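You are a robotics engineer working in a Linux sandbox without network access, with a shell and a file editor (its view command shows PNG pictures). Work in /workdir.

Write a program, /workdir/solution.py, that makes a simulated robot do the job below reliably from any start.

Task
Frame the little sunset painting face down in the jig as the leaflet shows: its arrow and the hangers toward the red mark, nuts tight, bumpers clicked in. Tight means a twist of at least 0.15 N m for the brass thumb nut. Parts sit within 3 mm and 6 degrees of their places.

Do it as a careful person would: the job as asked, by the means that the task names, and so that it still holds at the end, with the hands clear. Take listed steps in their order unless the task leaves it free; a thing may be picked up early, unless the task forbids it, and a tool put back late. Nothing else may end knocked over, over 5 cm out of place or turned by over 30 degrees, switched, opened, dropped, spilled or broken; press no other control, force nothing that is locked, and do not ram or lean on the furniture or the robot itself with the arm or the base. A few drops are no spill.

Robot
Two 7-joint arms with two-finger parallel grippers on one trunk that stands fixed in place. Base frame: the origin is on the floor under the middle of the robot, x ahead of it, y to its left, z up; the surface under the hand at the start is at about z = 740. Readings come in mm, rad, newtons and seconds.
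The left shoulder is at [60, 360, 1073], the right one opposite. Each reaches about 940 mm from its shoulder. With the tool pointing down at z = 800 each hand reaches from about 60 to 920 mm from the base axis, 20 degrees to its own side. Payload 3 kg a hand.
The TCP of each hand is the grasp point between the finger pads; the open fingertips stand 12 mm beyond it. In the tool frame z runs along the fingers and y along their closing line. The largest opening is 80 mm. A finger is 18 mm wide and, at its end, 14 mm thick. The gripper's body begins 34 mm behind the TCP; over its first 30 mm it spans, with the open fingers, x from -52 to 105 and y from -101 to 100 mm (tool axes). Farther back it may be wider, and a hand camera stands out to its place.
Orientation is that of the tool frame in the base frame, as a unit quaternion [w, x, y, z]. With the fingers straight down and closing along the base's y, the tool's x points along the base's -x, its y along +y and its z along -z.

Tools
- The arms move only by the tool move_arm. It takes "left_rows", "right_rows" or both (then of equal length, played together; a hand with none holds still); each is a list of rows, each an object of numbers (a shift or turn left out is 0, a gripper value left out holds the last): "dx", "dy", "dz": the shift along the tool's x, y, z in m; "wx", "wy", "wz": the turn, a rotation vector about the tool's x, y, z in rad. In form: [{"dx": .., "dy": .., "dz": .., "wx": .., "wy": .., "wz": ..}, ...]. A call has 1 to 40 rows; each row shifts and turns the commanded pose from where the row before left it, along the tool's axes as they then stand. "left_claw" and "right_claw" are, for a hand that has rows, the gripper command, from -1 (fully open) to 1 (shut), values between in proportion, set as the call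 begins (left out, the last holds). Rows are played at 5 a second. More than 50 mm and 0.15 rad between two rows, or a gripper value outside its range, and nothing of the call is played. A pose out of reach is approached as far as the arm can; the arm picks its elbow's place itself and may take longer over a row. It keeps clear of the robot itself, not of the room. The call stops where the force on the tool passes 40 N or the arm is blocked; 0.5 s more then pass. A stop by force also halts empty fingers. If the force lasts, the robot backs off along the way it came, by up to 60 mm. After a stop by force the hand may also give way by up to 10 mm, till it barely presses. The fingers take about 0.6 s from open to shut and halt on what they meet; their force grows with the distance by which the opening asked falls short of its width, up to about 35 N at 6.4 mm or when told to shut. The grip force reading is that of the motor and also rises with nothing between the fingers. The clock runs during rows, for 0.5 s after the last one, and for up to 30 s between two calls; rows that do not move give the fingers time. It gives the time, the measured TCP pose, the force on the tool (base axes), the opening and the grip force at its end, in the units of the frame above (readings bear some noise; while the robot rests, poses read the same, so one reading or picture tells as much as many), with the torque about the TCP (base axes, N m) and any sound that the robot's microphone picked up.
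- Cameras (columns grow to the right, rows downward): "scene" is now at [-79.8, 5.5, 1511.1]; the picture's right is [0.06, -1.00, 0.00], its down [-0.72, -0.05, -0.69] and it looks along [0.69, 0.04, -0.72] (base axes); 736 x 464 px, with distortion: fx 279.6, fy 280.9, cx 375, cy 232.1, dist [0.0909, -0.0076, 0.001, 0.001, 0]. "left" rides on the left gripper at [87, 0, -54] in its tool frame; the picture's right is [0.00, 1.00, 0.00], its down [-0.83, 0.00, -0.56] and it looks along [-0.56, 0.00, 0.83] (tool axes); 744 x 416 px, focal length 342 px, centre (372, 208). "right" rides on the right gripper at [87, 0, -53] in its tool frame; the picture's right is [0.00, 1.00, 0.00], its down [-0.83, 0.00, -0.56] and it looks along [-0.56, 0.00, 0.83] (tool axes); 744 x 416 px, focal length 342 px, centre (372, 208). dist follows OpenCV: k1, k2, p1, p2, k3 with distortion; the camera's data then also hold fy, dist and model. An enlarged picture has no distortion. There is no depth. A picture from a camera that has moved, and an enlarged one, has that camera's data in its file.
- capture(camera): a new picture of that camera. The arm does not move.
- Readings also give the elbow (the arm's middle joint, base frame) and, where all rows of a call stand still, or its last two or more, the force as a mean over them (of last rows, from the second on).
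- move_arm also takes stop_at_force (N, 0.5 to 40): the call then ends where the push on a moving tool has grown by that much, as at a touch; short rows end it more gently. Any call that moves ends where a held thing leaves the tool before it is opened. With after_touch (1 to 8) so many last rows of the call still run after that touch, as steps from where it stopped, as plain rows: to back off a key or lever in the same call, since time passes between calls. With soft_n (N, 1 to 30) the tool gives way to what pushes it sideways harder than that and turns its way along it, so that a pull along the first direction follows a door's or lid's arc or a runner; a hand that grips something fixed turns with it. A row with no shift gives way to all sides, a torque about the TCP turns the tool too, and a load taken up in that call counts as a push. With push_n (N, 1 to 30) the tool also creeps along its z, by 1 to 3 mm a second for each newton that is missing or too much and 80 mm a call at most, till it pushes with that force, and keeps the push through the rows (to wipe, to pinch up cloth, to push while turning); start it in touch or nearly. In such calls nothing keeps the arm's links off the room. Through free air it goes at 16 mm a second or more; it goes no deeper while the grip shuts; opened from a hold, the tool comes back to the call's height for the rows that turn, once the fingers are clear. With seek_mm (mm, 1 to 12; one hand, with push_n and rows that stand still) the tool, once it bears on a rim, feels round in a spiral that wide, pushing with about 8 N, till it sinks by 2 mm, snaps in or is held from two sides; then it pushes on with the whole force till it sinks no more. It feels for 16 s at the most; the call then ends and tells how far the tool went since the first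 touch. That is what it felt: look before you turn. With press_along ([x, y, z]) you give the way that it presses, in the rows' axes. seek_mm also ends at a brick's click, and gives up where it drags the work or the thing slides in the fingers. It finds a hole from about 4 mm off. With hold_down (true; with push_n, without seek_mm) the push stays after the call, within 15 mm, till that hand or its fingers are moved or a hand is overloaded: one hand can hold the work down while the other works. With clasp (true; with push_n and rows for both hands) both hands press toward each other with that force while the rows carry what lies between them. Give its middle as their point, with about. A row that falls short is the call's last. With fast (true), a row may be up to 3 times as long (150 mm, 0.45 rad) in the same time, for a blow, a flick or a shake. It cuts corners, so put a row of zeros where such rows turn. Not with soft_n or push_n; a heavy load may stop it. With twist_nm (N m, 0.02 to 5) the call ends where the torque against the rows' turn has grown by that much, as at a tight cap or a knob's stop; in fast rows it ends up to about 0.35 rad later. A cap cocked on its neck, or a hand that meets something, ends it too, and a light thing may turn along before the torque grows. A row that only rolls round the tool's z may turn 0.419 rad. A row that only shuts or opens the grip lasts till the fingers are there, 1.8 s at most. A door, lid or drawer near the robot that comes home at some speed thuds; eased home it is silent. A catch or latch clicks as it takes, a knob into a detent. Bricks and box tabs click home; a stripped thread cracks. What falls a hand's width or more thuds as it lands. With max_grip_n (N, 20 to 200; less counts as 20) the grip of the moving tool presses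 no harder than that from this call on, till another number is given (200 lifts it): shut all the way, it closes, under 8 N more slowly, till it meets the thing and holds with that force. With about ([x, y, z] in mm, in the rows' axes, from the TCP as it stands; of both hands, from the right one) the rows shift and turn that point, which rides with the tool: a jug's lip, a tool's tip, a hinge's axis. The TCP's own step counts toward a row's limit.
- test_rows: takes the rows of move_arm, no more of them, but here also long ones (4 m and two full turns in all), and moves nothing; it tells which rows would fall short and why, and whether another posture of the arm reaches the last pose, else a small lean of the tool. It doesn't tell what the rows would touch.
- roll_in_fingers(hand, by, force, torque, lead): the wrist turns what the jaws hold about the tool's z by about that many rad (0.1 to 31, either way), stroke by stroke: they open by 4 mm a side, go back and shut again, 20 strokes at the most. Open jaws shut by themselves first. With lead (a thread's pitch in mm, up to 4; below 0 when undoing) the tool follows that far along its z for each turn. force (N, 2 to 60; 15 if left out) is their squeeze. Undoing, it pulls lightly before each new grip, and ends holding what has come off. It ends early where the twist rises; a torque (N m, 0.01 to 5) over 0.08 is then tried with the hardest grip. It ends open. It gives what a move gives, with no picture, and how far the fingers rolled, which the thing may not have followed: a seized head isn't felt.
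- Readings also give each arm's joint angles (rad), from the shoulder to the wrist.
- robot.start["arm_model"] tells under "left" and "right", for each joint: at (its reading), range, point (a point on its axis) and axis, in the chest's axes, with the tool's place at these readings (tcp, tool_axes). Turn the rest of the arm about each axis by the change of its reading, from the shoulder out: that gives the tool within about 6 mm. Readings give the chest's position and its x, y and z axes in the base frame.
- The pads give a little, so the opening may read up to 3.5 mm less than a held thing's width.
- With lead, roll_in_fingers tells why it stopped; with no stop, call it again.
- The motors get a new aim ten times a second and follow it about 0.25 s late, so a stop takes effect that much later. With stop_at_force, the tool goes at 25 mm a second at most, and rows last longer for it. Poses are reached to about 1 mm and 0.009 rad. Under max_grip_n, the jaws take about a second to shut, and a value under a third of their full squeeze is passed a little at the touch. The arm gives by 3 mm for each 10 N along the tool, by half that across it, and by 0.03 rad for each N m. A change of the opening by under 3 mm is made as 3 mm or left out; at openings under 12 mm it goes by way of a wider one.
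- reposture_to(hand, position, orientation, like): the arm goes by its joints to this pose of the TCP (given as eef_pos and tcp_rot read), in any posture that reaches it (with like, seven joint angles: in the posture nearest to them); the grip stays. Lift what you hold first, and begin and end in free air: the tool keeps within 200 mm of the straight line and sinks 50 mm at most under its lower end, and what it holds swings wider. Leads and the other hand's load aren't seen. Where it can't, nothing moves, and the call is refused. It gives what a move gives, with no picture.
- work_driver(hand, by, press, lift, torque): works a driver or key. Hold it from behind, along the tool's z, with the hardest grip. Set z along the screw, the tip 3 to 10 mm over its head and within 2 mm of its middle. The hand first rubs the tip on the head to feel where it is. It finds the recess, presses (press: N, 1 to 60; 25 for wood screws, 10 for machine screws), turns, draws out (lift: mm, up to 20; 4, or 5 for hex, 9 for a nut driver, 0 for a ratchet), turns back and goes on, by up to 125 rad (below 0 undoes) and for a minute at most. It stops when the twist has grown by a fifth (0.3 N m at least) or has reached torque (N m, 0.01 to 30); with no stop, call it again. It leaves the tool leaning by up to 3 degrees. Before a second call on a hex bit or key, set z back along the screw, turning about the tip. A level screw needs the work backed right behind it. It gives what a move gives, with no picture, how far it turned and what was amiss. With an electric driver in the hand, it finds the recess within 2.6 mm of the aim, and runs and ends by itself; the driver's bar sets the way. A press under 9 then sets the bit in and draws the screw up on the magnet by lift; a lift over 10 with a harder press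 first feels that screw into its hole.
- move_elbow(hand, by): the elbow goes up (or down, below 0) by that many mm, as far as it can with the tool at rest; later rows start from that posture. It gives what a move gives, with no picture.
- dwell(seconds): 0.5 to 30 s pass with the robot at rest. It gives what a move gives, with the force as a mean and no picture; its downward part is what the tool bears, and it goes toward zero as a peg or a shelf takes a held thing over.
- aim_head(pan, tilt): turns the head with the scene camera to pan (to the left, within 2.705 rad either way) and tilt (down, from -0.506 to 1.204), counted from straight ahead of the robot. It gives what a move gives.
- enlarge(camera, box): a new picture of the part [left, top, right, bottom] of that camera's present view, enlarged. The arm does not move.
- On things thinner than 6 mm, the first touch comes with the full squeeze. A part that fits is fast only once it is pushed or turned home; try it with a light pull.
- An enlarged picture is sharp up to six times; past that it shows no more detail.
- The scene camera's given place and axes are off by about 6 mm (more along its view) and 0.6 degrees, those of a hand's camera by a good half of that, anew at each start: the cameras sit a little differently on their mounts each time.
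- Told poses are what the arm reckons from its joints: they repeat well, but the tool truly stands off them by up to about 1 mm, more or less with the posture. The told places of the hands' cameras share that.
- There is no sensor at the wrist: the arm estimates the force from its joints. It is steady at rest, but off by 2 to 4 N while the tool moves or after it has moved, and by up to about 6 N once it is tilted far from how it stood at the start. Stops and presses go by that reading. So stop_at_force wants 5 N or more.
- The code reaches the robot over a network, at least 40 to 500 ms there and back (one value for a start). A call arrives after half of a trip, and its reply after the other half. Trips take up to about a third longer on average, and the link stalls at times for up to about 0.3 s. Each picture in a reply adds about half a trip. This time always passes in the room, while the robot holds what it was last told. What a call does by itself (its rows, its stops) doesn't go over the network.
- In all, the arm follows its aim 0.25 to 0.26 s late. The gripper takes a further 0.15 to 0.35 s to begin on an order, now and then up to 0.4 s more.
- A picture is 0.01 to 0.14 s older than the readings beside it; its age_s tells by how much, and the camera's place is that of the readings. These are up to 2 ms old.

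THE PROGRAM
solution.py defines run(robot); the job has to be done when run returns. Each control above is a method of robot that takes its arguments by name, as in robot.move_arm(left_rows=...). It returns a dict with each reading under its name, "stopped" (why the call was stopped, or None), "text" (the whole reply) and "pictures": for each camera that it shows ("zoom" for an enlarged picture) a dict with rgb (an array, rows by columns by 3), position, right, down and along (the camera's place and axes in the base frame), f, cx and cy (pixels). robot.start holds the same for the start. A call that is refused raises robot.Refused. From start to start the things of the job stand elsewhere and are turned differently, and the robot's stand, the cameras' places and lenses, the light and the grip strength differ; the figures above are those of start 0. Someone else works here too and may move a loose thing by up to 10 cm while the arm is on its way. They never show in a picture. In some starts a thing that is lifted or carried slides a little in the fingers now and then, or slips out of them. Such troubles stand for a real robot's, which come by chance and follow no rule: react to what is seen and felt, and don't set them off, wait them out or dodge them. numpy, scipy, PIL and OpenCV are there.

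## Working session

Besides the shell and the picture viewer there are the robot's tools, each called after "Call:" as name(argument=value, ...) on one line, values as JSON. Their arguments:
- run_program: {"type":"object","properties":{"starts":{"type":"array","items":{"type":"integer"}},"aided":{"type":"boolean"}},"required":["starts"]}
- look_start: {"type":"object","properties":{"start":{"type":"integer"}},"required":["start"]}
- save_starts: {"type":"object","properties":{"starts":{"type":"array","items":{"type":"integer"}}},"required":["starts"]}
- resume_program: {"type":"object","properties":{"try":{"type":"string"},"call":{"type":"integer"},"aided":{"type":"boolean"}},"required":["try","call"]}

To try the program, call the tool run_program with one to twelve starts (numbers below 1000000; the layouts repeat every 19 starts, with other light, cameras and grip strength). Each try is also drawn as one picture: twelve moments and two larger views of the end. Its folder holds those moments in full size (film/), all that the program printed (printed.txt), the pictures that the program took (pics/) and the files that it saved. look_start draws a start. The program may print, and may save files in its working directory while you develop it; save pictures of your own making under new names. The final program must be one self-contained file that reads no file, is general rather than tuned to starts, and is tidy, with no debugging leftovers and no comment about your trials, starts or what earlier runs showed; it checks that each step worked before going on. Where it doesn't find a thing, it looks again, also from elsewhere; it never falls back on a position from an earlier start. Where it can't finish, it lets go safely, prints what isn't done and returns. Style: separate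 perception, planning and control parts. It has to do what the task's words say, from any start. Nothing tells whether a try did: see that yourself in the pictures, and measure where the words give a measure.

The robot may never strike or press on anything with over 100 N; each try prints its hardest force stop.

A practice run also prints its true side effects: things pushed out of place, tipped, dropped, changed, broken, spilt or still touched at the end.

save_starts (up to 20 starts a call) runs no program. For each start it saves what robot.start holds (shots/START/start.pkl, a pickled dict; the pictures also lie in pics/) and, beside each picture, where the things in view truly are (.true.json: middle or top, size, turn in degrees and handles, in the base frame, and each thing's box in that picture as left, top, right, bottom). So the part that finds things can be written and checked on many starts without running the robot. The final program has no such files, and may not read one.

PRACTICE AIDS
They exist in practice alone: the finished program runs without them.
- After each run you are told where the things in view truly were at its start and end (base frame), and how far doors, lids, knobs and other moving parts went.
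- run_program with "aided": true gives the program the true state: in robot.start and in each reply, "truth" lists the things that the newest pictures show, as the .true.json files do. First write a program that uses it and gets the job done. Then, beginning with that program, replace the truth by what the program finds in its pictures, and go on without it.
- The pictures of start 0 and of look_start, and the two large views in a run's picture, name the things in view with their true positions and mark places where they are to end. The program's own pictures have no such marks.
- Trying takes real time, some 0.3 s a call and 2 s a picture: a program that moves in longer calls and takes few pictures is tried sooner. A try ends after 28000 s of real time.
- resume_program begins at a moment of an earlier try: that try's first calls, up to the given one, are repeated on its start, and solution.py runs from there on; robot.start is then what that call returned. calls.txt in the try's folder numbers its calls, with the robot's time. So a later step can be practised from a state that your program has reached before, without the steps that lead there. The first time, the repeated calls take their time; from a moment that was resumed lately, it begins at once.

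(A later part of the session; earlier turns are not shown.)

```bash
cd /workdir; cat src/a_*.py src/b_*.py src/c_*.py
```

```text
import collections
import contextlib
import copy
import functools
import itertools
import math
from dataclasses import dataclass, field

import cv2
import numpy as np
from scipy import ndimage
from scipy.spatial import ConvexHull
from scipy.spatial.transform import Rotation

# =============================================================================
# Geometry. Lengths are in mm, angles in degrees, poses are 4 x 4 matrices.
# =============================================================================

X, Y, Z = np.eye(3)


def unit(v):
    v = np.asarray(v, float)
    return v / np.maximum(np.linalg.norm(v, axis=-1, keepdims=True), 1e-12)


def shift(x=0.0, y=0.0, z=0.0):
    pose = np.eye(4)
    pose[:3, 3] = x, y, z
    return pose


def turn(axis, degrees):
    pose = np.eye(4)
    pose[:3, :3] = cv2.Rodrigues(unit(axis) * math.radians(degrees))[0]
    return pose


def from_axes(x, y, z, origin=(0, 0, 0)):
    pose = np.eye(4)
    pose[:3] = np.column_stack([x, y, z, origin])
    return pose


def nudge(step):
    """The pose made of a shift (mm) and a rotation vector (rad)."""
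    pose = shift(*step[:3])
    pose[:3, :3] = cv2.Rodrigues(np.array(step[3:], float))[0]
    return pose


def step_of(pose):
    """The inverse of nudge."""
    return np.r_[pose[:3, 3], Rotation.from_matrix(pose[:3, :3]).as_rotvec()]


def inverse(pose):
    out = np.eye(4)
    out[:3, :3] = pose[:3, :3].T
    out[:3, 3] = -pose[:3, :3].T @ pose[:3, 3]
    return out


def carry(pose, points):
    return np.asarray(points, float) @ pose[:3, :3].T + pose[:3, 3]


def placed(pose, origin):
    """The pose with the same orientation at another origin."""
    out = pose.copy()
    out[:3, 3] = origin
    return out


def raised(pose, height):
    return shift(z=height) @ pose


def angle_between(a, b):
    return math.degrees(math.acos(np.clip(unit(a) @ unit(b), -1, 1)))


def angle_apart(a, b):
    """The angle between the orientations of two poses."""
    return math.degrees(math.acos(np.clip((np.sum(a[:3, :3] * b[:3, :3]) - 1) / 2, -1, 1)))


def distance(a, b):
    return float(np.linalg.norm(a[:3, 3] - b[:3, 3]))


def heading(direction):
    return math.degrees(math.atan2(direction[1], direction[0]))


def swing(a, b):
    """The least turn that takes direction a to direction b."""
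    axis = np.cross(a, b)
    if np.linalg.norm(axis) < 1e-9:
        axis = np.cross(a, X if abs(unit(a)[0]) < 0.9 else Y)
    return turn(axis, angle_between(a, b))


DOWN = turn(Y, 180)  # the tool pointing down, its camera toward the robot


# =============================================================================
# Shapes: convex solids for hiding and touching, and edges for matching pictures.
# =============================================================================

class Solid:
    """A convex solid, held as the planes that bound it."""

    def __init__(self, corners):
        self.corners = np.asarray(corners, float)
        planes = ConvexHull(self.corners).equations
        self.planes = planes[np.unique(np.round(planes, 4), axis=0, return_index=True)[1]]
        self.middle = (self.corners.min(0) + self.corners.max(0)) / 2
        self.radius = np.linalg.norm(self.corners - self.middle, axis=1).max()

    def gap(self, points):
        """How far each point is outside at least; below zero it is inside."""
        return (self.planes[:, :3] @ points.T + self.planes[:, 3:]).max(0)

    def hides(self, points, eye):
        """Which points lie behind the solid as seen from eye."""
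        rays = eye - points
        length2 = np.sum(rays * rays, axis=1)
        along = np.clip(np.sum((self.middle - points) * rays, axis=1) / length2, 0, 1)
        near = np.linalg.norm(points + along[:, None] * rays - self.middle, axis=1) < self.radius
        hidden = np.zeros(len(points), bool)
        if near.any():
            start = points[near] @ self.planes[:, :3].T + self.planes[:, 3] + 0.03
            rate = rays[near] @ self.planes[:, :3].T
            rate = np.where(np.abs(rate) < 1e-9, 1e-9, rate)
            cross = -start / rate
            enter = np.where(rate < 0, cross, 0).max(1)
            leave = np.where(rate > 0, cross, 1).min(1)
            hidden[near] = np.minimum(leave, 1) > np.maximum(enter, 0)
        return hidden


def box_corners(x, y, z):
    return np.array(list(itertools.product(x, y, z)), float)


def rectangle(x, y):
    return np.array([(x[0], y[0]), (x[1], y[0]), (x[1], y[1]), (x[0], y[1])], float)


def circle(radius, x=0.0, y=0.0, sides=32):
    angles = np.arange(sides) * 2 * np.pi / sides
    fair = radius * (1 + (np.pi / sides) ** 2 / 3)
    return np.c_[x + fair * np.cos(angles), y + fair * np.sin(angles)]


def ring(outline, z):
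    """An outline as points in space, counter-clockwise from above."""
    outline = np.asarray(outline, float)
    ahead = np.roll(outline, -1, axis=0)
    if np.sum(outline[:, 0] * ahead[:, 1] - outline[:, 1] * ahead[:, 0]) < 0:
        outline = outline[::-1]
    return np.c_[outline, np.full(len(outline), z)]


class Shape:
    """A rigid thing. Each edge knows its two faces, how round it is, and
    whether it shows only as an outline (on a curved wall)."""

    def __init__(self, spacing):
        self.spacing = spacing
        self.solids = []
        self.edges = []

    def edge(self, a, b, face1, face2, rounding=0.0, smooth=False, weight=1.0):
        self.edges.append(np.r_[a, b, face1, face2, rounding, smooth, weight])

    def solid(self, corners, pose=np.eye(4)):
        self.solids.append(Solid(carry(pose, corners)))

    def loft(self, rings, pose=np.eye(4), rounding=0.0, smooth=False, pieces=None, rims=None):
        """A body through rings that lie above one another. rims weighs each ring's edges."""
        rings = [carry(pose, r) for r in rings]
        count, up = len(rings[0]), pose[:3, 2]
        walls = [unit(np.cross(np.roll(low, -1, axis=0) - low, high - low))
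                 for low, high in zip(rings, rings[1:])]
        faces = [np.tile(-up, (count, 1))] + walls + [np.tile(up, (count, 1))]
        for k, points in enumerate(rings):
            weight = 1.0 if rims is None else rims[k]
            for i in range(count):
                if weight:
                    self.edge(points[i], points[(i + 1) % count], faces[k][i], faces[k + 1][i],
                              rounding, weight=weight)
                if k + 1 < len(rings):
                    self.edge(points[i], rings[k + 1][i], walls[k][i - 1], walls[k][i],
                              0.0 if smooth else rounding, smooth)
        for piece in pieces or [range(count)]:
            self.solid(np.vstack([points[list(piece)] for points in rings]))

    def prism(self, outline, z, **options):
        self.loft([ring(outline, z[0]), ring(outline, z[1])], **options)

    def lathe(self, profile, x=0.0, y=0.0, sides=32, **options):
        self.loft([ring(circle(r, x, y, sides), z) for r, z in profile], smooth=True, **options)

    def mark(self, outline, z, face=Z, weight=1.0):
        """An outline that lies flat in a face: a print, or the rim of a hole."""
        points = ring(outline, z)
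        for a, b in zip(points, np.roll(points, -1, axis=0)):
            self.edge(a, b, face, face, weight=weight)

    def finish(self):
        """Spreads sample points along the edges."""
        self.edges = edges = np.array(self.edges).reshape(-1, 15)
        lengths = np.linalg.norm(edges[:, 3:6] - edges[:, :3], axis=1)
        counts = np.maximum(1, np.round(lengths / self.spacing)).astype(int)
        self.owner = np.repeat(np.arange(len(edges)), counts)
        self.share = np.concatenate([(np.arange(n) + 0.5) / n for n in counts] or [[]])
        self.lay_samples(edges)
        self.corners = np.vstack([s.corners for s in self.solids])
        self.low, self.high = self.corners.min(0), self.corners.max(0)
        self.middle = (self.low + self.high) / 2
        self.radius = np.linalg.norm(self.corners - self.middle, axis=1).max()
        points = np.vstack([self.corners, self.sharp_points])
        self.feelers = points[np.unique(np.round(points / 1.5), axis=0, return_index=True)[1]]
        return self

    def lay_samples(self, edges):
        rows = edges[self.owner]
        span = rows[:, 3:6] - rows[:, :3]
        self.tangents = unit(span)
        self.face1, self.face2 = rows[:, 6:9], rows[:, 9:12]
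        self.bisectors = unit(self.face1 + self.face2)
        self.rounding, self.smooth = rows[:, 12], rows[:, 13] > 0
        self.sharp_points = rows[:, :3] + self.share[:, None] * span
        inset = self.rounding / np.sum(self.bisectors * self.face1, axis=1)
        self.cores = self.sharp_points - inset[:, None] * self.bisectors
        pitch = np.linalg.norm(span, axis=1) / np.bincount(self.owner)[self.owner]
        self.weights = rows[:, 14] * np.minimum(1.0, pitch / self.spacing)

    def hides(self, points, eye):
        hidden = np.zeros(len(points), bool)
        for solid in self.solids:
            hidden |= solid.hides(points, eye)
        return hidden

    def edge_points(self, eye):
        """Where the samples seem to lie from eye, which of them face it, and which are outline."""
        sight = unit(eye - self.cores)
        front1 = np.sum(sight * self.face1, axis=1) > 0
        front2 = np.sum(sight * self.face2, axis=1) > 0
        outline = front1 != front2
        grazing = unit(np.cross(sight, self.tangents))
        grazing *= np.sign(np.sum(grazing * self.bisectors, axis=1))[:, None]
        points = self.cores + self.rounding[:, None] * np.where(outline[:, None], grazing, self.bisectors)
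        return points, outline | (front1 & ~self.smooth), outline

    def visible(self, eye):
        """The samples that show from eye: their numbers, places and whether they are outline."""
        points, facing, outline = self.edge_points(eye)
        chosen = np.flatnonzero(facing)
        chosen = chosen[~self.hides(self.sharp_points[chosen], eye)]
        return chosen, points[chosen], outline[chosen]


@dataclass(eq=False)
class Body:
    """A shape at a pose."""
    shape: Shape
    pose: np.ndarray

    @property
    def middle(self):
        return carry(self.pose, self.shape.middle)

    def hides(self, points, eye):
        local = inverse(self.pose)
        return self.shape.hides(carry(local, points), carry(local, eye))

    @property
    def corners(self):
        return carry(self.pose, self.shape.corners)

    @property
    def inner(self):
        """Points well inside the body."""
        return carry(self.pose, self.shape.middle + 0.7 * (self.shape.feelers - self.shape.middle))

    def overlaps(self, other):
        """Whether a good part of this body lies within the other."""
        inner = carry(inverse(other.pose), self.inner)
        return np.mean(np.any([solid.gap(inner) < 0 for solid in other.shape.solids], axis=0)) > 0.2

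    def gap(self, points, beyond=30.0):
        """The least distance of points from the body, or beyond if they are all farther."""
        local, least = carry(inverse(self.pose), points), beyond
        local = local[np.all((local > self.shape.low - beyond) & (local < self.shape.high + beyond), axis=1)]
        if len(local):
            least = min(least, *(solid.gap(local).min() for solid in self.shape.solids))
        return least

    def clearance(self, other, beyond=30.0):
        if np.linalg.norm(self.middle - other.middle) > self.shape.radius + other.shape.radius + beyond:
            return beyond
        return min(self.gap(carry(other.pose, other.shape.feelers), beyond),
                   other.gap(carry(self.pose, self.shape.feelers), beyond))


# =============================================================================
# The kit and the hand. A part's z points up once it is built in.
# =============================================================================

SIDEWAYS = from_axes(X, Z, -Y)  # lays an outline drawn in x and z out along y
JIG_THICKNESS = 12.0
FRAME_HALF = np.array([90.0, 115.5])
BAR_WIDTH, BAR_HEIGHT, LIP_HEIGHT = 26.0, 21.0, 4.6
STUD_INSET, STUD_TOP = 12.9, 41.0
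POCKET_INSET = 21.5  # from the frame's corner along the mitre
HOLE_OFFSET, HOLE_DEPTH = 62.0, 8.0
PAINTING_HALF, PAINTING_THICKNESS, CROSSBAR = np.array([63.5, 89.0]), 16.0, 20.0
FINGER_TIP = 12.0


def jig_shape():
    """Origin in the middle of the felt, x toward the red mark."""
    shape = Shape(4)
    shape.prism(rectangle((-120.2, 120.2), (-145.3, 145.3)), (-JIG_THICKNESS, 0), rounding=1, rims=(0.1, 1))
    shape.mark(rectangle((-90.6, 90.6), (-116.2, 116.2)), 0)
    shape.mark([(100, -14.2), (117.2, 0), (100, 14.2)], 0, weight=3)
    for sx, sy in itertools.product((-1, 1), repeat=2):
        for inner, sign, span, pose in ((91.0, sx, (-sy * 71.2, -sy * 133.9), SIDEWAYS),
                                        (116.55, sy, (sx * 50.6, sx * 91), from_axes(Y, Z, X))):
            profile = np.array([(0, 0), (17.5, 0), (17.5, 12.8), (3, 12.8), (0, 8)]) + (inner, 0)
            shape.prism(profile * (sign, 1), sorted(span), pose=pose)
        shape.mark(circle(3.8, sx * 100.5, sy * 126.1, 16), 13.3)
    return shape.finish()


def bar_shape(half, holes=False, hangers=False):
    """Origin in the middle of the outer lower edge, y toward the inside of the frame."""
    shape = Shape(2.5)
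    corner, along, into = np.array([half, 0]), unit([-1, 1]), unit([-1, -1])
    pocket = corner + along * POCKET_INSET
    end = np.array([corner, pocket - 3.86 * along, pocket - 6.56 * along + 11.15 * into,
                    pocket + 6.56 * along + 11.15 * into, pocket + 3.86 * along, corner + (-BAR_WIDTH, BAR_WIDTH)])
    shape.prism(np.vstack([end, end[::-1] * (-1, 1)]), (LIP_HEIGHT, BAR_HEIGHT), rims=(0.3, 1))
    shape.prism([(half, 0), (half - 32, 32), (32 - half, 32), (-half, 0)], (0, LIP_HEIGHT),
                rounding=1, rims=(1, 0.3))
    shape.lathe([(2.5, BAR_HEIGHT), (2.5, STUD_TOP - 2), (1.2, STUD_TOP)], 0, STUD_INSET, 12, rims=(1, 0, 0.5))
    for side in (-1, 1):
        if holes:
            shape.mark(circle(7.27, side * HOLE_OFFSET, STUD_INSET), BAR_HEIGHT)
        if hangers:
            shape.solid(box_corners((side * 52, side * 72), (3, 23), (BAR_HEIGHT, BAR_HEIGHT + 5)))
    return shape.finish()


def peg_shape():
    shape = Shape(1)
    shape.prism([(0, -3.15), (10.9, -6), (10.9, 6), (0, 3.15), (-10.9, 6), (-10.9, -6)], (-6.5, 6.5),
                rounding=0.6, pieces=((0, 1, 2, 3), (3, 4, 5, 0)))
    return shape.finish()


def clip_shape():
    """Origin under the hole, x toward the long end."""
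    shape = Shape(1)
    shape.prism(rectangle((-16.7, 25.3), (-7, 7)), (0, 5.7), rounding=0.4)
    shape.prism([(-16.7, 0), (-16.7, -5.3), (-14.9, -5.3), (-13.6, -2), (-13.6, 0)], (-7, 7),
                pose=SIDEWAYS, rounding=0.3)
    shape.mark(circle(3, sides=16), 5.7, weight=2)
    shape.mark(circle(3, sides=16), 0, -Z, weight=2)
    return shape.finish()


def nut_shape():
    """Origin under the boss."""
    shape = Shape(1)
    shape.lathe([(10.3, 3.2), (10.9, 3.8), (10.9, 10.4), (10.3, 11)], rims=(1, 0.3, 0.3, 1))
    shape.lathe([(4.75, 0), (5.35, 0.6), (5.35, 3.2)], sides=24, rims=(1, 0.3, 0.5))
    shape.mark(circle(2.86, sides=16), 11, weight=2)
    shape.mark(circle(3.46, sides=16), 0, -Z, weight=2)
    return shape.finish()


def bumper_shape():
    shape = Shape(1)
    shape.lathe([(6, -8.5), (7, -7.5), (7, 7.5), (6, 8.5)], sides=24, rims=(1, 0.3, 0.3, 1))
    return shape.finish()


def painting_shape():
    """Origin in the middle of the painted face, z toward its back, x along the arrow."""
    shape = Shape(4)
    (x, y), back, canvas = PAINTING_HALF, PAINTING_THICKNESS, 4.0
    shape.prism(rectangle((-x, x), (-y, y)), (0, back), rounding=0.8, rims=(1, 0.3))
    shape.solids.clear()
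    shape.solid(box_corners((-x, x), (-y, y), (0, canvas)))
    shape.solid(box_corners((-44.5, 44.5), (-CROSSBAR / 2, CROSSBAR / 2), (0, back)))
    shape.mark(rectangle((1 - x, x - 1), (1 - y, y - 1)), back)
    shape.mark([(29.5, 0), (8, 7.2), (8, 2), (-28.5, 2), (-28.5, -2), (8, -2), (8, -7.2)], back, weight=2)
    for side in (-1, 1):
        shape.solid(box_corners((side * 44.5, side * x), (-y, y), (0, back)))
        shape.solid(box_corners((-x, x), (side * 70, side * y), (0, back)))
        shape.mark(rectangle((-44.5, 44.5), (side * CROSSBAR / 2, side * 70)), back)
    return shape.finish()


def rack_shape():
    shape = Shape(3)
    shape.prism(rectangle((-60, 60), (-50, 50)), (0, 8), rounding=0.5)
    for side in (-1, 1):
        shape.prism(rectangle((-56, 56), (side * 36.3, side * 46.7)), (8, 32), rounding=0.5, rims=(0.5, 1))
    return shape.finish()


def board_shape():
    shape = Shape(4)
    shape.prism(rectangle((-75, 75), (-125, 125)), (0, 8), rounding=1, rims=(0.3, 1))
    shape.prism(rectangle((38, 60), (-70, 115)), (8, 16), rounding=0.5, rims=(0.5, 1))
    return shape.finish()


def easel_kit_shape():
    """The kit of the next work place: a tray of parts, and a canvas that stands behind it."""
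    shape = Shape(4)
    shape.prism(rectangle((-100, 100), (-95, 95)), (0, 8), rounding=0.5, rims=(0.3, 1))
    shape.prism(rectangle((146, 205), (-66, 54)), (0, 8), rounding=0.5, rims=(0.3, 1))
    shape.prism(rectangle((167.5, 183.5), (-97, 81)), (10, 137), rounding=0.8)
    shape.solid(box_corners((-95, 78), (-84, 95), (0, 36)))
    shape.solid(box_corners((0, 80), (0, 80), (0, 80)))
    return shape.finish()


def leaflet_shape():
    """Origin in the middle of the foot, x up the sheet."""
    shape = Shape(6)
    shape.prism(rectangle((0, 306), (-214.5, 214.5)), (-8, 0), rims=(0, 1))
    for x in (7.5, 96.5, 185, 274):
        shape.edge((x, -205, 0), (x, 205, 0), Z, Z)
    for x, y in ((7.5, -205), (96.5, -102.5), (7.5, 0), (96.5, 102.5), (7.5, 205)):
        shape.edge((x, y, 0), (274, y, 0), Z, Z)
    shape.mark(rectangle((11, 80.5), (-144.5, -60.5)), 0, weight=3)
    return shape.finish()


@functools.lru_cache(maxsize=None)
def finger_shape(opening, margin=0.0):
    """Both fingers in the tool's frame, grown by a margin."""
    shape = Shape(1.5)
    half, tip = 8.4 + margin, 10.5 + margin
    corner = [(half - 2.6 + 2.6 * math.cos(a), tip - 2.6 + 2.6 * math.sin(a)) for a in np.radians([0, 30, 60, 90])]
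    pad = [(half, -6.5), *corner, *[(-x, z) for x, z in corner[::-1]], (-half, -6.5)]
    for side in (-1, 1):
        def span(inner, outer):
            return side * (opening / 2 + np.array([inner - margin, outer + margin]))
        shape.loft([ring(pad, y) for y in sorted(-span(-0.2, 14.5))], pose=SIDEWAYS, smooth=True)
        shape.solid(box_corners((-half + 3, half - 3), span(0, 14), (tip - 1, FINGER_TIP + margin)))
        shape.loft([ring(rectangle((-half - 3.1, half + 3.1), span(22.3, 30.2)), -33),
                    ring(rectangle((-half - 0.35, half + 0.35), span(7.85, 15.5)), -6.5)], rims=(0, 1))
    return shape.finish()


def palm_shape():
    """The gripper's body with camera and wrist, in the tool's frame."""
    shape = Shape(4)
    shape.loft([ring(rectangle((-27, 27), (-101, 101)), -98), ring(rectangle((-22, 22), (-101, 101)), -46),
                ring(rectangle((-15, 15), (-98, 98)), -33)])
    shape.prism(rectangle((-53, -20), (-22, 22)), (-82, -45))
    shape.prism([(20, -82), (85, -82), (105, -67), (85, -45), (67, -58), (20, -70)], (-19, 19), pose=SIDEWAYS)
    shape.prism(circle(50, sides=8), (-240, -98))
    return shape.finish()


JIG, RACK, BOARD, LEAFLET, PALM = jig_shape(), rack_shape(), board_shape(), leaflet_shape(), palm_shape()
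EASEL_KIT = easel_kit_shape()
HANGER_BAR = bar_shape(FRAME_HALF[1], hangers=True)
DRILLED_BAR = bar_shape(FRAME_HALF[1], holes=True)
SHORT_BAR = bar_shape(FRAME_HALF[0])
PEG, CLIP, NUT, BUMPER, PAINTING = peg_shape(), clip_shape(), nut_shape(), bumper_shape(), painting_shape()
BARS = (HANGER_BAR, DRILLED_BAR, SHORT_BAR)
NAMES = {HANGER_BAR: "hanger bar", DRILLED_BAR: "drilled bar", SHORT_BAR: "short bar", PEG: "peg", CLIP: "clip",
         NUT: "nut", BUMPER: "bumper", PAINTING: "painting", RACK: "rack", BOARD: "board", JIG: "jig",
         LEAFLET: "leaflet", EASEL_KIT: "easel kit"}
KIT = {HANGER_BAR: 1, DRILLED_BAR: 1, SHORT_BAR: 2, PEG: 4, PAINTING: 1, CLIP: 4, NUT: 4, BUMPER: 2}
CAMERA = from_axes(Y, unit([-0.8267, 0, -0.5627]), unit([-0.5627, 0, 0.8267]), (86.6, 0, -54))  # in the tool's frame

# The ways in which a small part can lie: how it is tipped, and the headings that tell it apart.
LIES = {
    PEG: [(tip, range(0, 180, 12)) for tip in (np.eye(4), turn(X, 90), turn(Y, 90))],
    CLIP: [(tip, range(0, 360, 8)) for tip in (turn(Y, 7), turn(X, 180), turn(X, 90), turn(X, -90))],
    NUT: [(np.eye(4), [0]), (turn(X, 180), [0])] + [(turn(Y, a), range(0, 360, 30)) for a in (30, 55, 90)],
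    BUMPER: [(np.eye(4), [0]), (turn(Y, 90), range(0, 180, 15))],
}
ROUND = (NUT, BUMPER)


def stances(shape, side):
    """The directions in a part's frame that point up when it rests on level ground, each with the
    quarter turns that it then lacks to stand upright. Round parts may lie with a given side up."""
    if shape is PEG:
        return [(sign * axis, lack) for sign in (1, -1) for axis, lack in ((Z, 0), (Y, 1), (X, 1))]
    if shape is CLIP:
        return [(turn(Y, 7)[2, :3], 0), (Y, 1), (-Y, 1), (-Z, 2)]
    if shape in ROUND:
        side = unit(side * (1, 1, 0) + (1e-9, 0, 0))
        return [(Z, 0), (side, 1), (-side, 1), (-Z, 2 if shape is NUT else 0)]
    return [(Z, 0), (-Z, 2)]


def stance(body):
    """The nearest stance of a body, the quarter turns that it lacks, and the angle to it."""
    up = body.pose[2, :3]
    nearest, lack = max(stances(body.shape, up), key=lambda pair: pair[0] @ up)
    return nearest, lack, angle_between(nearest, up)


def alike(body, pose):
    """Of the poses in which a body looks the same, the one nearest to a given pose."""
    if body.shape in ROUND:
        axis = body.pose[:3, 2] * (-1 if body.shape is BUMPER and body.pose[:3, 2] @ pose[:3, 2] < 0 else 1)
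        return placed(swing(pose[:3, 2], axis) @ pose, body.pose[:3, 3])
    twins = [np.eye(4)] + [turn(axis, 180) for axis in (X, Y, Z) if body.shape is PEG]
    return min((body.pose @ twin for twin in twins), key=lambda twin: angle_apart(twin, pose))


def set_down(shape, attitude, spot):
    """The body in an attitude with its middle over a spot and its lowest point on it."""
    corners = carry(placed(attitude, (0, 0, 0)), shape.corners)
    middle = attitude[:3, :3] @ shape.middle
    return Body(shape, placed(attitude, np.asarray(spot) - (middle[0], middle[1], corners[:, 2].min())))


def laid_flat(body, ground):
    """The body in its nearest stance on the ground."""
    return set_down(body.shape, body.pose @ swing(stance(body)[0], body.pose[2, :3]), (*body.middle[:2], ground))
```

```bash
cd /workdir; cat src/d_*.py
```

```text
# =============================================================================
# Perception: pictures, and fitting shapes to the edges in them.
# =============================================================================

class View:
    """One picture without distortion, with the pose of its camera."""

    def __init__(self, picture, mount, opening):
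        self.rgb = picture["rgb"].astype(np.float32)
        self.image = cv2.GaussianBlur(self.rgb, (0, 0), 0.7)
        self.size = np.array(self.rgb.shape[1::-1])
        self.focal = picture["f"]
        self.centre = np.array([picture["cx"], picture["cy"]]) - 0.5
        left, _, right = np.linalg.svd(np.column_stack([picture["right"], picture["down"], picture["along"]]))
        self.told = from_axes(*(left @ right).T, picture["position"])
        self.mount = mount
        self.opening = opening  # of the fingers, which hide a part of the picture

    @property
    def pose(self):
        return self.told @ self.mount.correction

    @property
    def tool(self):
        return self.told @ self.mount.tool

    @property
    def screens(self):
        return [] if self.opening is None else [Body(finger_shape(round(self.opening), 1.0), self.tool)]

    @property
    def eye(self):
        return self.pose[:3, 3]

    def project(self, points):
        local = carry(inverse(self.pose), points)
        return self.focal * local[..., :2] / np.maximum(local[..., 2:], 1.0) + self.centre

    def rays(self, pixels):
        flat = (np.asarray(pixels, float) - self.centre) / self.focal
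        return np.concatenate([flat, np.ones_like(flat[..., :1])], axis=-1) @ self.pose[:3, :3].T

    def onto(self, pixels, height):
        """Where pixels meet a level plane."""
        rays = self.rays(pixels)
        return self.eye + rays * ((height - self.eye[2]) / np.minimum(rays[..., 2:], -1e-3))

    def scale(self, points):
        """Pixels per mm at points."""
        return self.focal / np.maximum((points - self.eye) @ self.pose[:3, 2], 1.0)

    def shows(self, points, margin=3, screens=()):
        """Which points are in the picture and not behind something."""
        pixels = self.project(points)
        shown = np.all((pixels > margin) & (pixels < self.size - 1 - margin), axis=1)
        shown &= (points - self.eye) @ self.pose[:3, 2] > 20
        for body in (*self.screens, *screens):
            if shown.any():
                shown[shown] = ~body.hides(points[shown], self.eye)
        return shown

    def white(self):
        """The colour of the bright grey things in the picture."""
        pixels = self.image[::4, ::4].reshape(-1, 3)
        grey = pixels[pixels.min(1) > 0.72 * pixels.max(1)]
        if len(grey) < 50:
            return np.full(3, 220.0)
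        return np.median(grey[grey.min(1) >= np.percentile(grey.min(1), 80)], axis=0)

    @property
    def balanced(self):
        return self.image / self.white.astype(np.float32)

    def tints(self, points):
        """The colours at points, as shares of white."""
        return self.colours(self.project(points)) / self.white

    def colours(self, pixels):
        pixels = np.asarray(pixels, np.float32)
        if pixels.size == 0:
            return np.zeros(pixels.shape[:-1] + (3,), np.float32)
        grid = pixels.reshape(len(pixels), -1, 2)
        found = cv2.remap(self.image, grid, None, cv2.INTER_LINEAR, borderMode=cv2.BORDER_REPLICATE)
        return found.reshape(pixels.shape[:-1] + (3,))


class Mount:
    """Where a camera and the tool that carries it truly are, seen from the camera's told pose."""

    def __init__(self):
        self.correction = np.eye(4)
        self.tool = inverse(CAMERA)


class Trace:
    """The edges of a body as one view should show them."""

    def __init__(self, view, body, screens=()):
        self.view, self.body = view, body
        chosen, local, outline = body.shape.visible(carry(inverse(body.pose), view.eye))
        shown = view.shows(carry(body.pose, local), screens=screens)
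        self.chosen, self.local, self.outline = chosen[shown], local[shown], outline[shown]
        self.points = carry(body.pose, self.local)
        self.pixels = view.project(self.points)
        ahead = view.project(self.points + 0.1 * body.shape.tangents[self.chosen] @ body.pose[:3, :3].T)
        self.scale = view.scale(self.points)
        seen_length = np.linalg.norm(ahead - self.pixels, axis=1) / (0.1 * self.scale)
        self.along = unit(ahead - self.pixels)
        self.across = self.along[:, ::-1] * (-1, 1)
        self.weights = body.shape.weights[self.chosen] * np.minimum(1.0, seen_length)

    def search(self, reach_mm):
        """For each sample, the offset in pixels of the likeliest edge, and its contrast."""
        if not len(self.pixels):
            return np.zeros(0), np.zeros(0)
        reach = np.clip(reach_mm * self.scale, 1.5, 45)
        steps = np.arange(-math.ceil(reach.max()) - 2, math.ceil(reach.max()) + 3)
        lines = self.pixels[:, None] + steps[None, :, None] * self.across[:, None]
        width = np.clip(0.4 * self.body.shape.spacing * self.scale, 1.0, 5.0)[:, None] * self.along
        profile = sum(self.view.colours(lines + k * width[:, None]) for k in (-1, -0.5, 0, 0.5, 1)) / 5
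        slope = np.linalg.norm(profile[:, 2:] - profile[:, :-2], axis=2)
        contrast = slope / (profile[:, 1:-1].mean(2) + 25)
        before, here, after = slope[:, :-2], slope[:, 1:-1], slope[:, 2:]
        offsets = steps[2:-2] + 0.5 * (before - after) / np.minimum(before - 2 * here + after, -1e-6)
        peaks = (here >= before) & (here > after) & (np.abs(offsets) <= reach[:, None])
        merit = np.where(peaks, np.sqrt(contrast[:, 1:-1]), 0)
        merit *= np.exp(-0.5 * np.minimum((offsets / reach[:, None]) ** 2, 4) * 1.5)
        best = (np.arange(len(merit)), merit.argmax(1))
        found = merit[best] > 0
        return np.where(found, offsets[best], 0), np.where(found, contrast[:, 1:-1][best], 0)

    def pull(self):
        """How each sample's pixel moves across its edge when its point moves in the base frame."""
        pose = self.view.pose
        flat = (self.pixels - self.view.centre) / self.view.focal
        local = np.c_[self.across, -np.sum(self.across * flat, axis=1)] * self.scale[:, None]
        return local @ pose[:3, :3].T

    def body_slopes(self):
        pull = self.pull() @ self.body.pose[:3, :3]
        return np.c_[pull, np.cross(self.local, pull)]

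    def camera_slopes(self):
        pose = self.view.pose
        pull = self.pull() @ pose[:3, :3]
        return -np.c_[pull, np.cross(carry(inverse(pose), self.points), pull)]

    def trust(self, offsets, contrast, reach_mm):
        """The weight of each found edge in a fit, in 1 / pixels squared."""
        spread = np.maximum(0.45 * reach_mm * self.scale, 0.6)
        firm = np.clip((contrast - 0.02) / 0.12, 0, 1)
        return self.weights * firm / (1 + (offsets / spread) ** 2) / (0.5 + (0.15 * self.scale) ** 2)

    def agreement(self):
        """The length of the edges that show where they should, and of those that should show,
        each spread over the directions across them."""
        offsets, contrast = self.search(0.9)
        near = np.exp(-0.5 * (offsets / np.hypot(0.3 * self.scale, 0.5)) ** 2)
        lengths = self.weights * self.body.shape.spacing * np.where(self.outline, 1.0, 0.6)
        across = unit(self.pull()[:, :2])
        shown = lengths * near * np.clip((contrast - 0.025) / 0.06, 0, 1)
        return [(across.T * weights) @ across for weights in (shown, lengths)]


@dataclass
class Prior:
    """What is known of a pose beforehand: its spread along and about some axes, in mm and degrees."""
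    pose: np.ndarray
    along: tuple = (30, 30, 30)
    about: tuple = (30, 30, 30)
    axes: np.ndarray = field(default_factory=lambda: np.eye(3))

    def terms(self, body):
        """The normal equations that pull a step of the body toward the prior."""
        rotation, middle = body.pose[:3, :3], body.shape.middle
        error = np.r_[body.middle - carry(self.pose, middle),
                      Rotation.from_matrix(rotation @ self.pose[:3, :3].T).as_rotvec()]
        slopes = np.kron(np.eye(2), rotation)
        slopes[:3, 3:] = rotation @ np.cross(np.eye(3), middle).T
        whiten = np.kron(np.eye(2), self.axes.T) / np.r_[self.along, np.radians(self.about)][:, None]
        slopes = whiten @ slopes
        return slopes.T @ slopes, -slopes.T @ whiten @ error


def lying(pose, height=0.3):
    """The prior of a thing that lies on a level surface."""
    return Prior(pose, (50, 50, height), (0.02, 0.02, 60))


@dataclass
class Match:
    """A body fitted to views. support is the share of its edges that show, evidence their length in mm."""
    body: Body
    support: float
    evidence: float
    balance: float
    supports: np.ndarray
    slacks: np.ndarray

    @property
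    def merit(self):
        return self.evidence * self.support ** 2


def fit(body, views, reaches, prior=None, screens=(), play=0.3, mounts=(), slacks=None):
    """Moves a copy of body, and the given mounts, till its edges lie on those in the views.
    Each view has a slack of about play mm, as the arm is not quite where it tells."""
    body, prior = Body(body.shape, body.pose), prior or Prior(body.pose)
    first = 6 + 6 * len(mounts)
    slacks = np.zeros((len(views), 3)) if slacks is None else np.array(slacks)

    def traces():
        return [Trace(view, Body(body.shape, shift(*slack) @ body.pose), screens) for view, slack in zip(views, slacks)]

    for reach in reaches:
        normal = np.diag(np.r_[np.zeros(6), np.tile([1 / 25] * 3 + [1e4] * 3, len(mounts)),
                               np.full(slacks.size, 1 / play ** 2)])
        right = -np.diag(normal) * np.concatenate(
            [np.zeros(6), *(step_of(mount.correction) for mount in mounts), slacks.ravel()])
        normal[:6, :6], right[:6] = prior.terms(body)
        for k, trace in enumerate(traces()):
            offsets, contrast = trace.search(reach)
            slopes = np.zeros((len(offsets), len(right)))
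            slopes[:, :6] = trace.body_slopes()
            slopes[:, first + 3 * k:first + 3 * k + 3] = trace.pull()
            if trace.view.mount in mounts:
                slopes[:, 6 + 6 * mounts.index(trace.view.mount):][:, :6] = trace.camera_slopes()
            weighted = slopes.T * trace.trust(offsets, contrast, reach)
            normal += weighted @ slopes
            right += weighted @ offsets
        step = np.linalg.solve(normal, right)
        body.pose = body.pose @ nudge(step[:6])
        for k, mount in enumerate(mounts):
            mount.correction = mount.correction @ nudge(step[6 + 6 * k:12 + 6 * k])
        slacks += step[first:].reshape(-1, 3)
    tallies = np.array([trace.agreement() for trace in traces()]) + 1e-6 * np.eye(2) * [[[[0]], [[1]]]]
    shown, expected = np.trace(tallies, axis1=2, axis2=3).T
    shares = np.linalg.eigvals(np.linalg.solve(*tallies.sum(0)[::-1])).real
    return Match(body, shown.sum() / expected.sum(), shown.sum(), shares.min() / max(shares.max(), 1e-6),
                 shown / expected, slacks)


class EdgeField:
    """How strongly a square of a view shows an edge in each of eight directions."""

    def __init__(self, view, point, radius, density):
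        scale = view.scale(point)
        self.zoom = min(1.0, density / scale)
        self.half = math.ceil(radius * scale * self.zoom) + 2
        self.centre = view.project(point)
        size = 2 * self.half + 1
        source = cv2.GaussianBlur(view.rgb, (0, 0), 0.7 / self.zoom) if self.zoom < 0.9 else view.image
        warp = np.c_[np.eye(2) * self.zoom, self.half - self.zoom * self.centre]
        patch = cv2.warpAffine(source, warp, (size, size), borderMode=cv2.BORDER_REPLICATE)
        dx, dy = (cv2.Sobel(patch, cv2.CV_32F, *order, scale=0.25) for order in ((1, 0), (0, 1)))
        xx, xy, yy = (np.sum(a * b, axis=2) for a, b in ((dx, dx), (dx, dy), (dy, dy)))
        slopes = np.array([np.sqrt(np.maximum(c * c * xx + 2 * c * s * xy + s * s * yy, 0))
                           for c, s in circle(1, sides=16)[:8].tolist()]) / (patch.mean(2) + 25)
        strength = np.clip((slopes - 1.5 * np.roll(slopes, 4, axis=0) - 0.01) / 0.12, 0, 1) ** 0.7
        self.strength = np.array([cv2.GaussianBlur(layer, (0, 0), 0.6) for layer in strength]).ravel()
        self.size = size

    def scores(self, trace, shifts):
        """The mean strength under a trace for each shift of it, in pixels of this field."""
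        keep = slice(None, None, 1 + len(trace.pixels) // 160)
        x, y = np.round((trace.pixels[keep] - self.centre) * self.zoom + self.half).astype(int).T
        layer = np.round(np.arctan2(*trace.across[keep].T[::-1]) * 8 / np.pi).astype(int) % 8
        places = ((layer * self.size + y) * self.size + x)[:, None] + shifts @ (1, self.size)
        weights = trace.weights[keep] * np.where(trace.outline[keep], 1.0, 0.6)
        return weights @ self.strength.take(places, mode="clip") / (weights.sum() + 3)


def slid(view, bodies, reach, screens=(), density=2.0):
    """Slides each body level, by up to reach mm, to where its edges show best. Returns pairs of score and body."""
    point = np.mean([body.middle for body in bodies], axis=0)
    radius = max(1.15 * body.shape.radius + np.linalg.norm(body.middle - point) for body in bodies)
    edges = EdgeField(view, point, radius + reach, density)
    span = math.ceil(reach * view.scale(point) * edges.zoom)
    shifts = np.argwhere(np.hypot(*np.mgrid[-span:span + 1, -span:span + 1]) <= span) - span
    found = []
    for body in bodies:
        trace = Trace(view, body, screens)
        scores = edges.scores(trace, shifts)
        middle = body.middle
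        offset = view.onto(view.project(middle) + shifts[scores.argmax()] / edges.zoom, middle[2]) - middle
        found.append((scores.max(), Body(body.shape, shift(*offset) @ body.pose)))
    return found


def best_first(pairs):
    return sorted(pairs, key=lambda pair: -pair[0])


def hunt(view, bodies, reach, screens=(), density=2.0):
    return best_first(slid(view, bodies, reach, screens, density))
```

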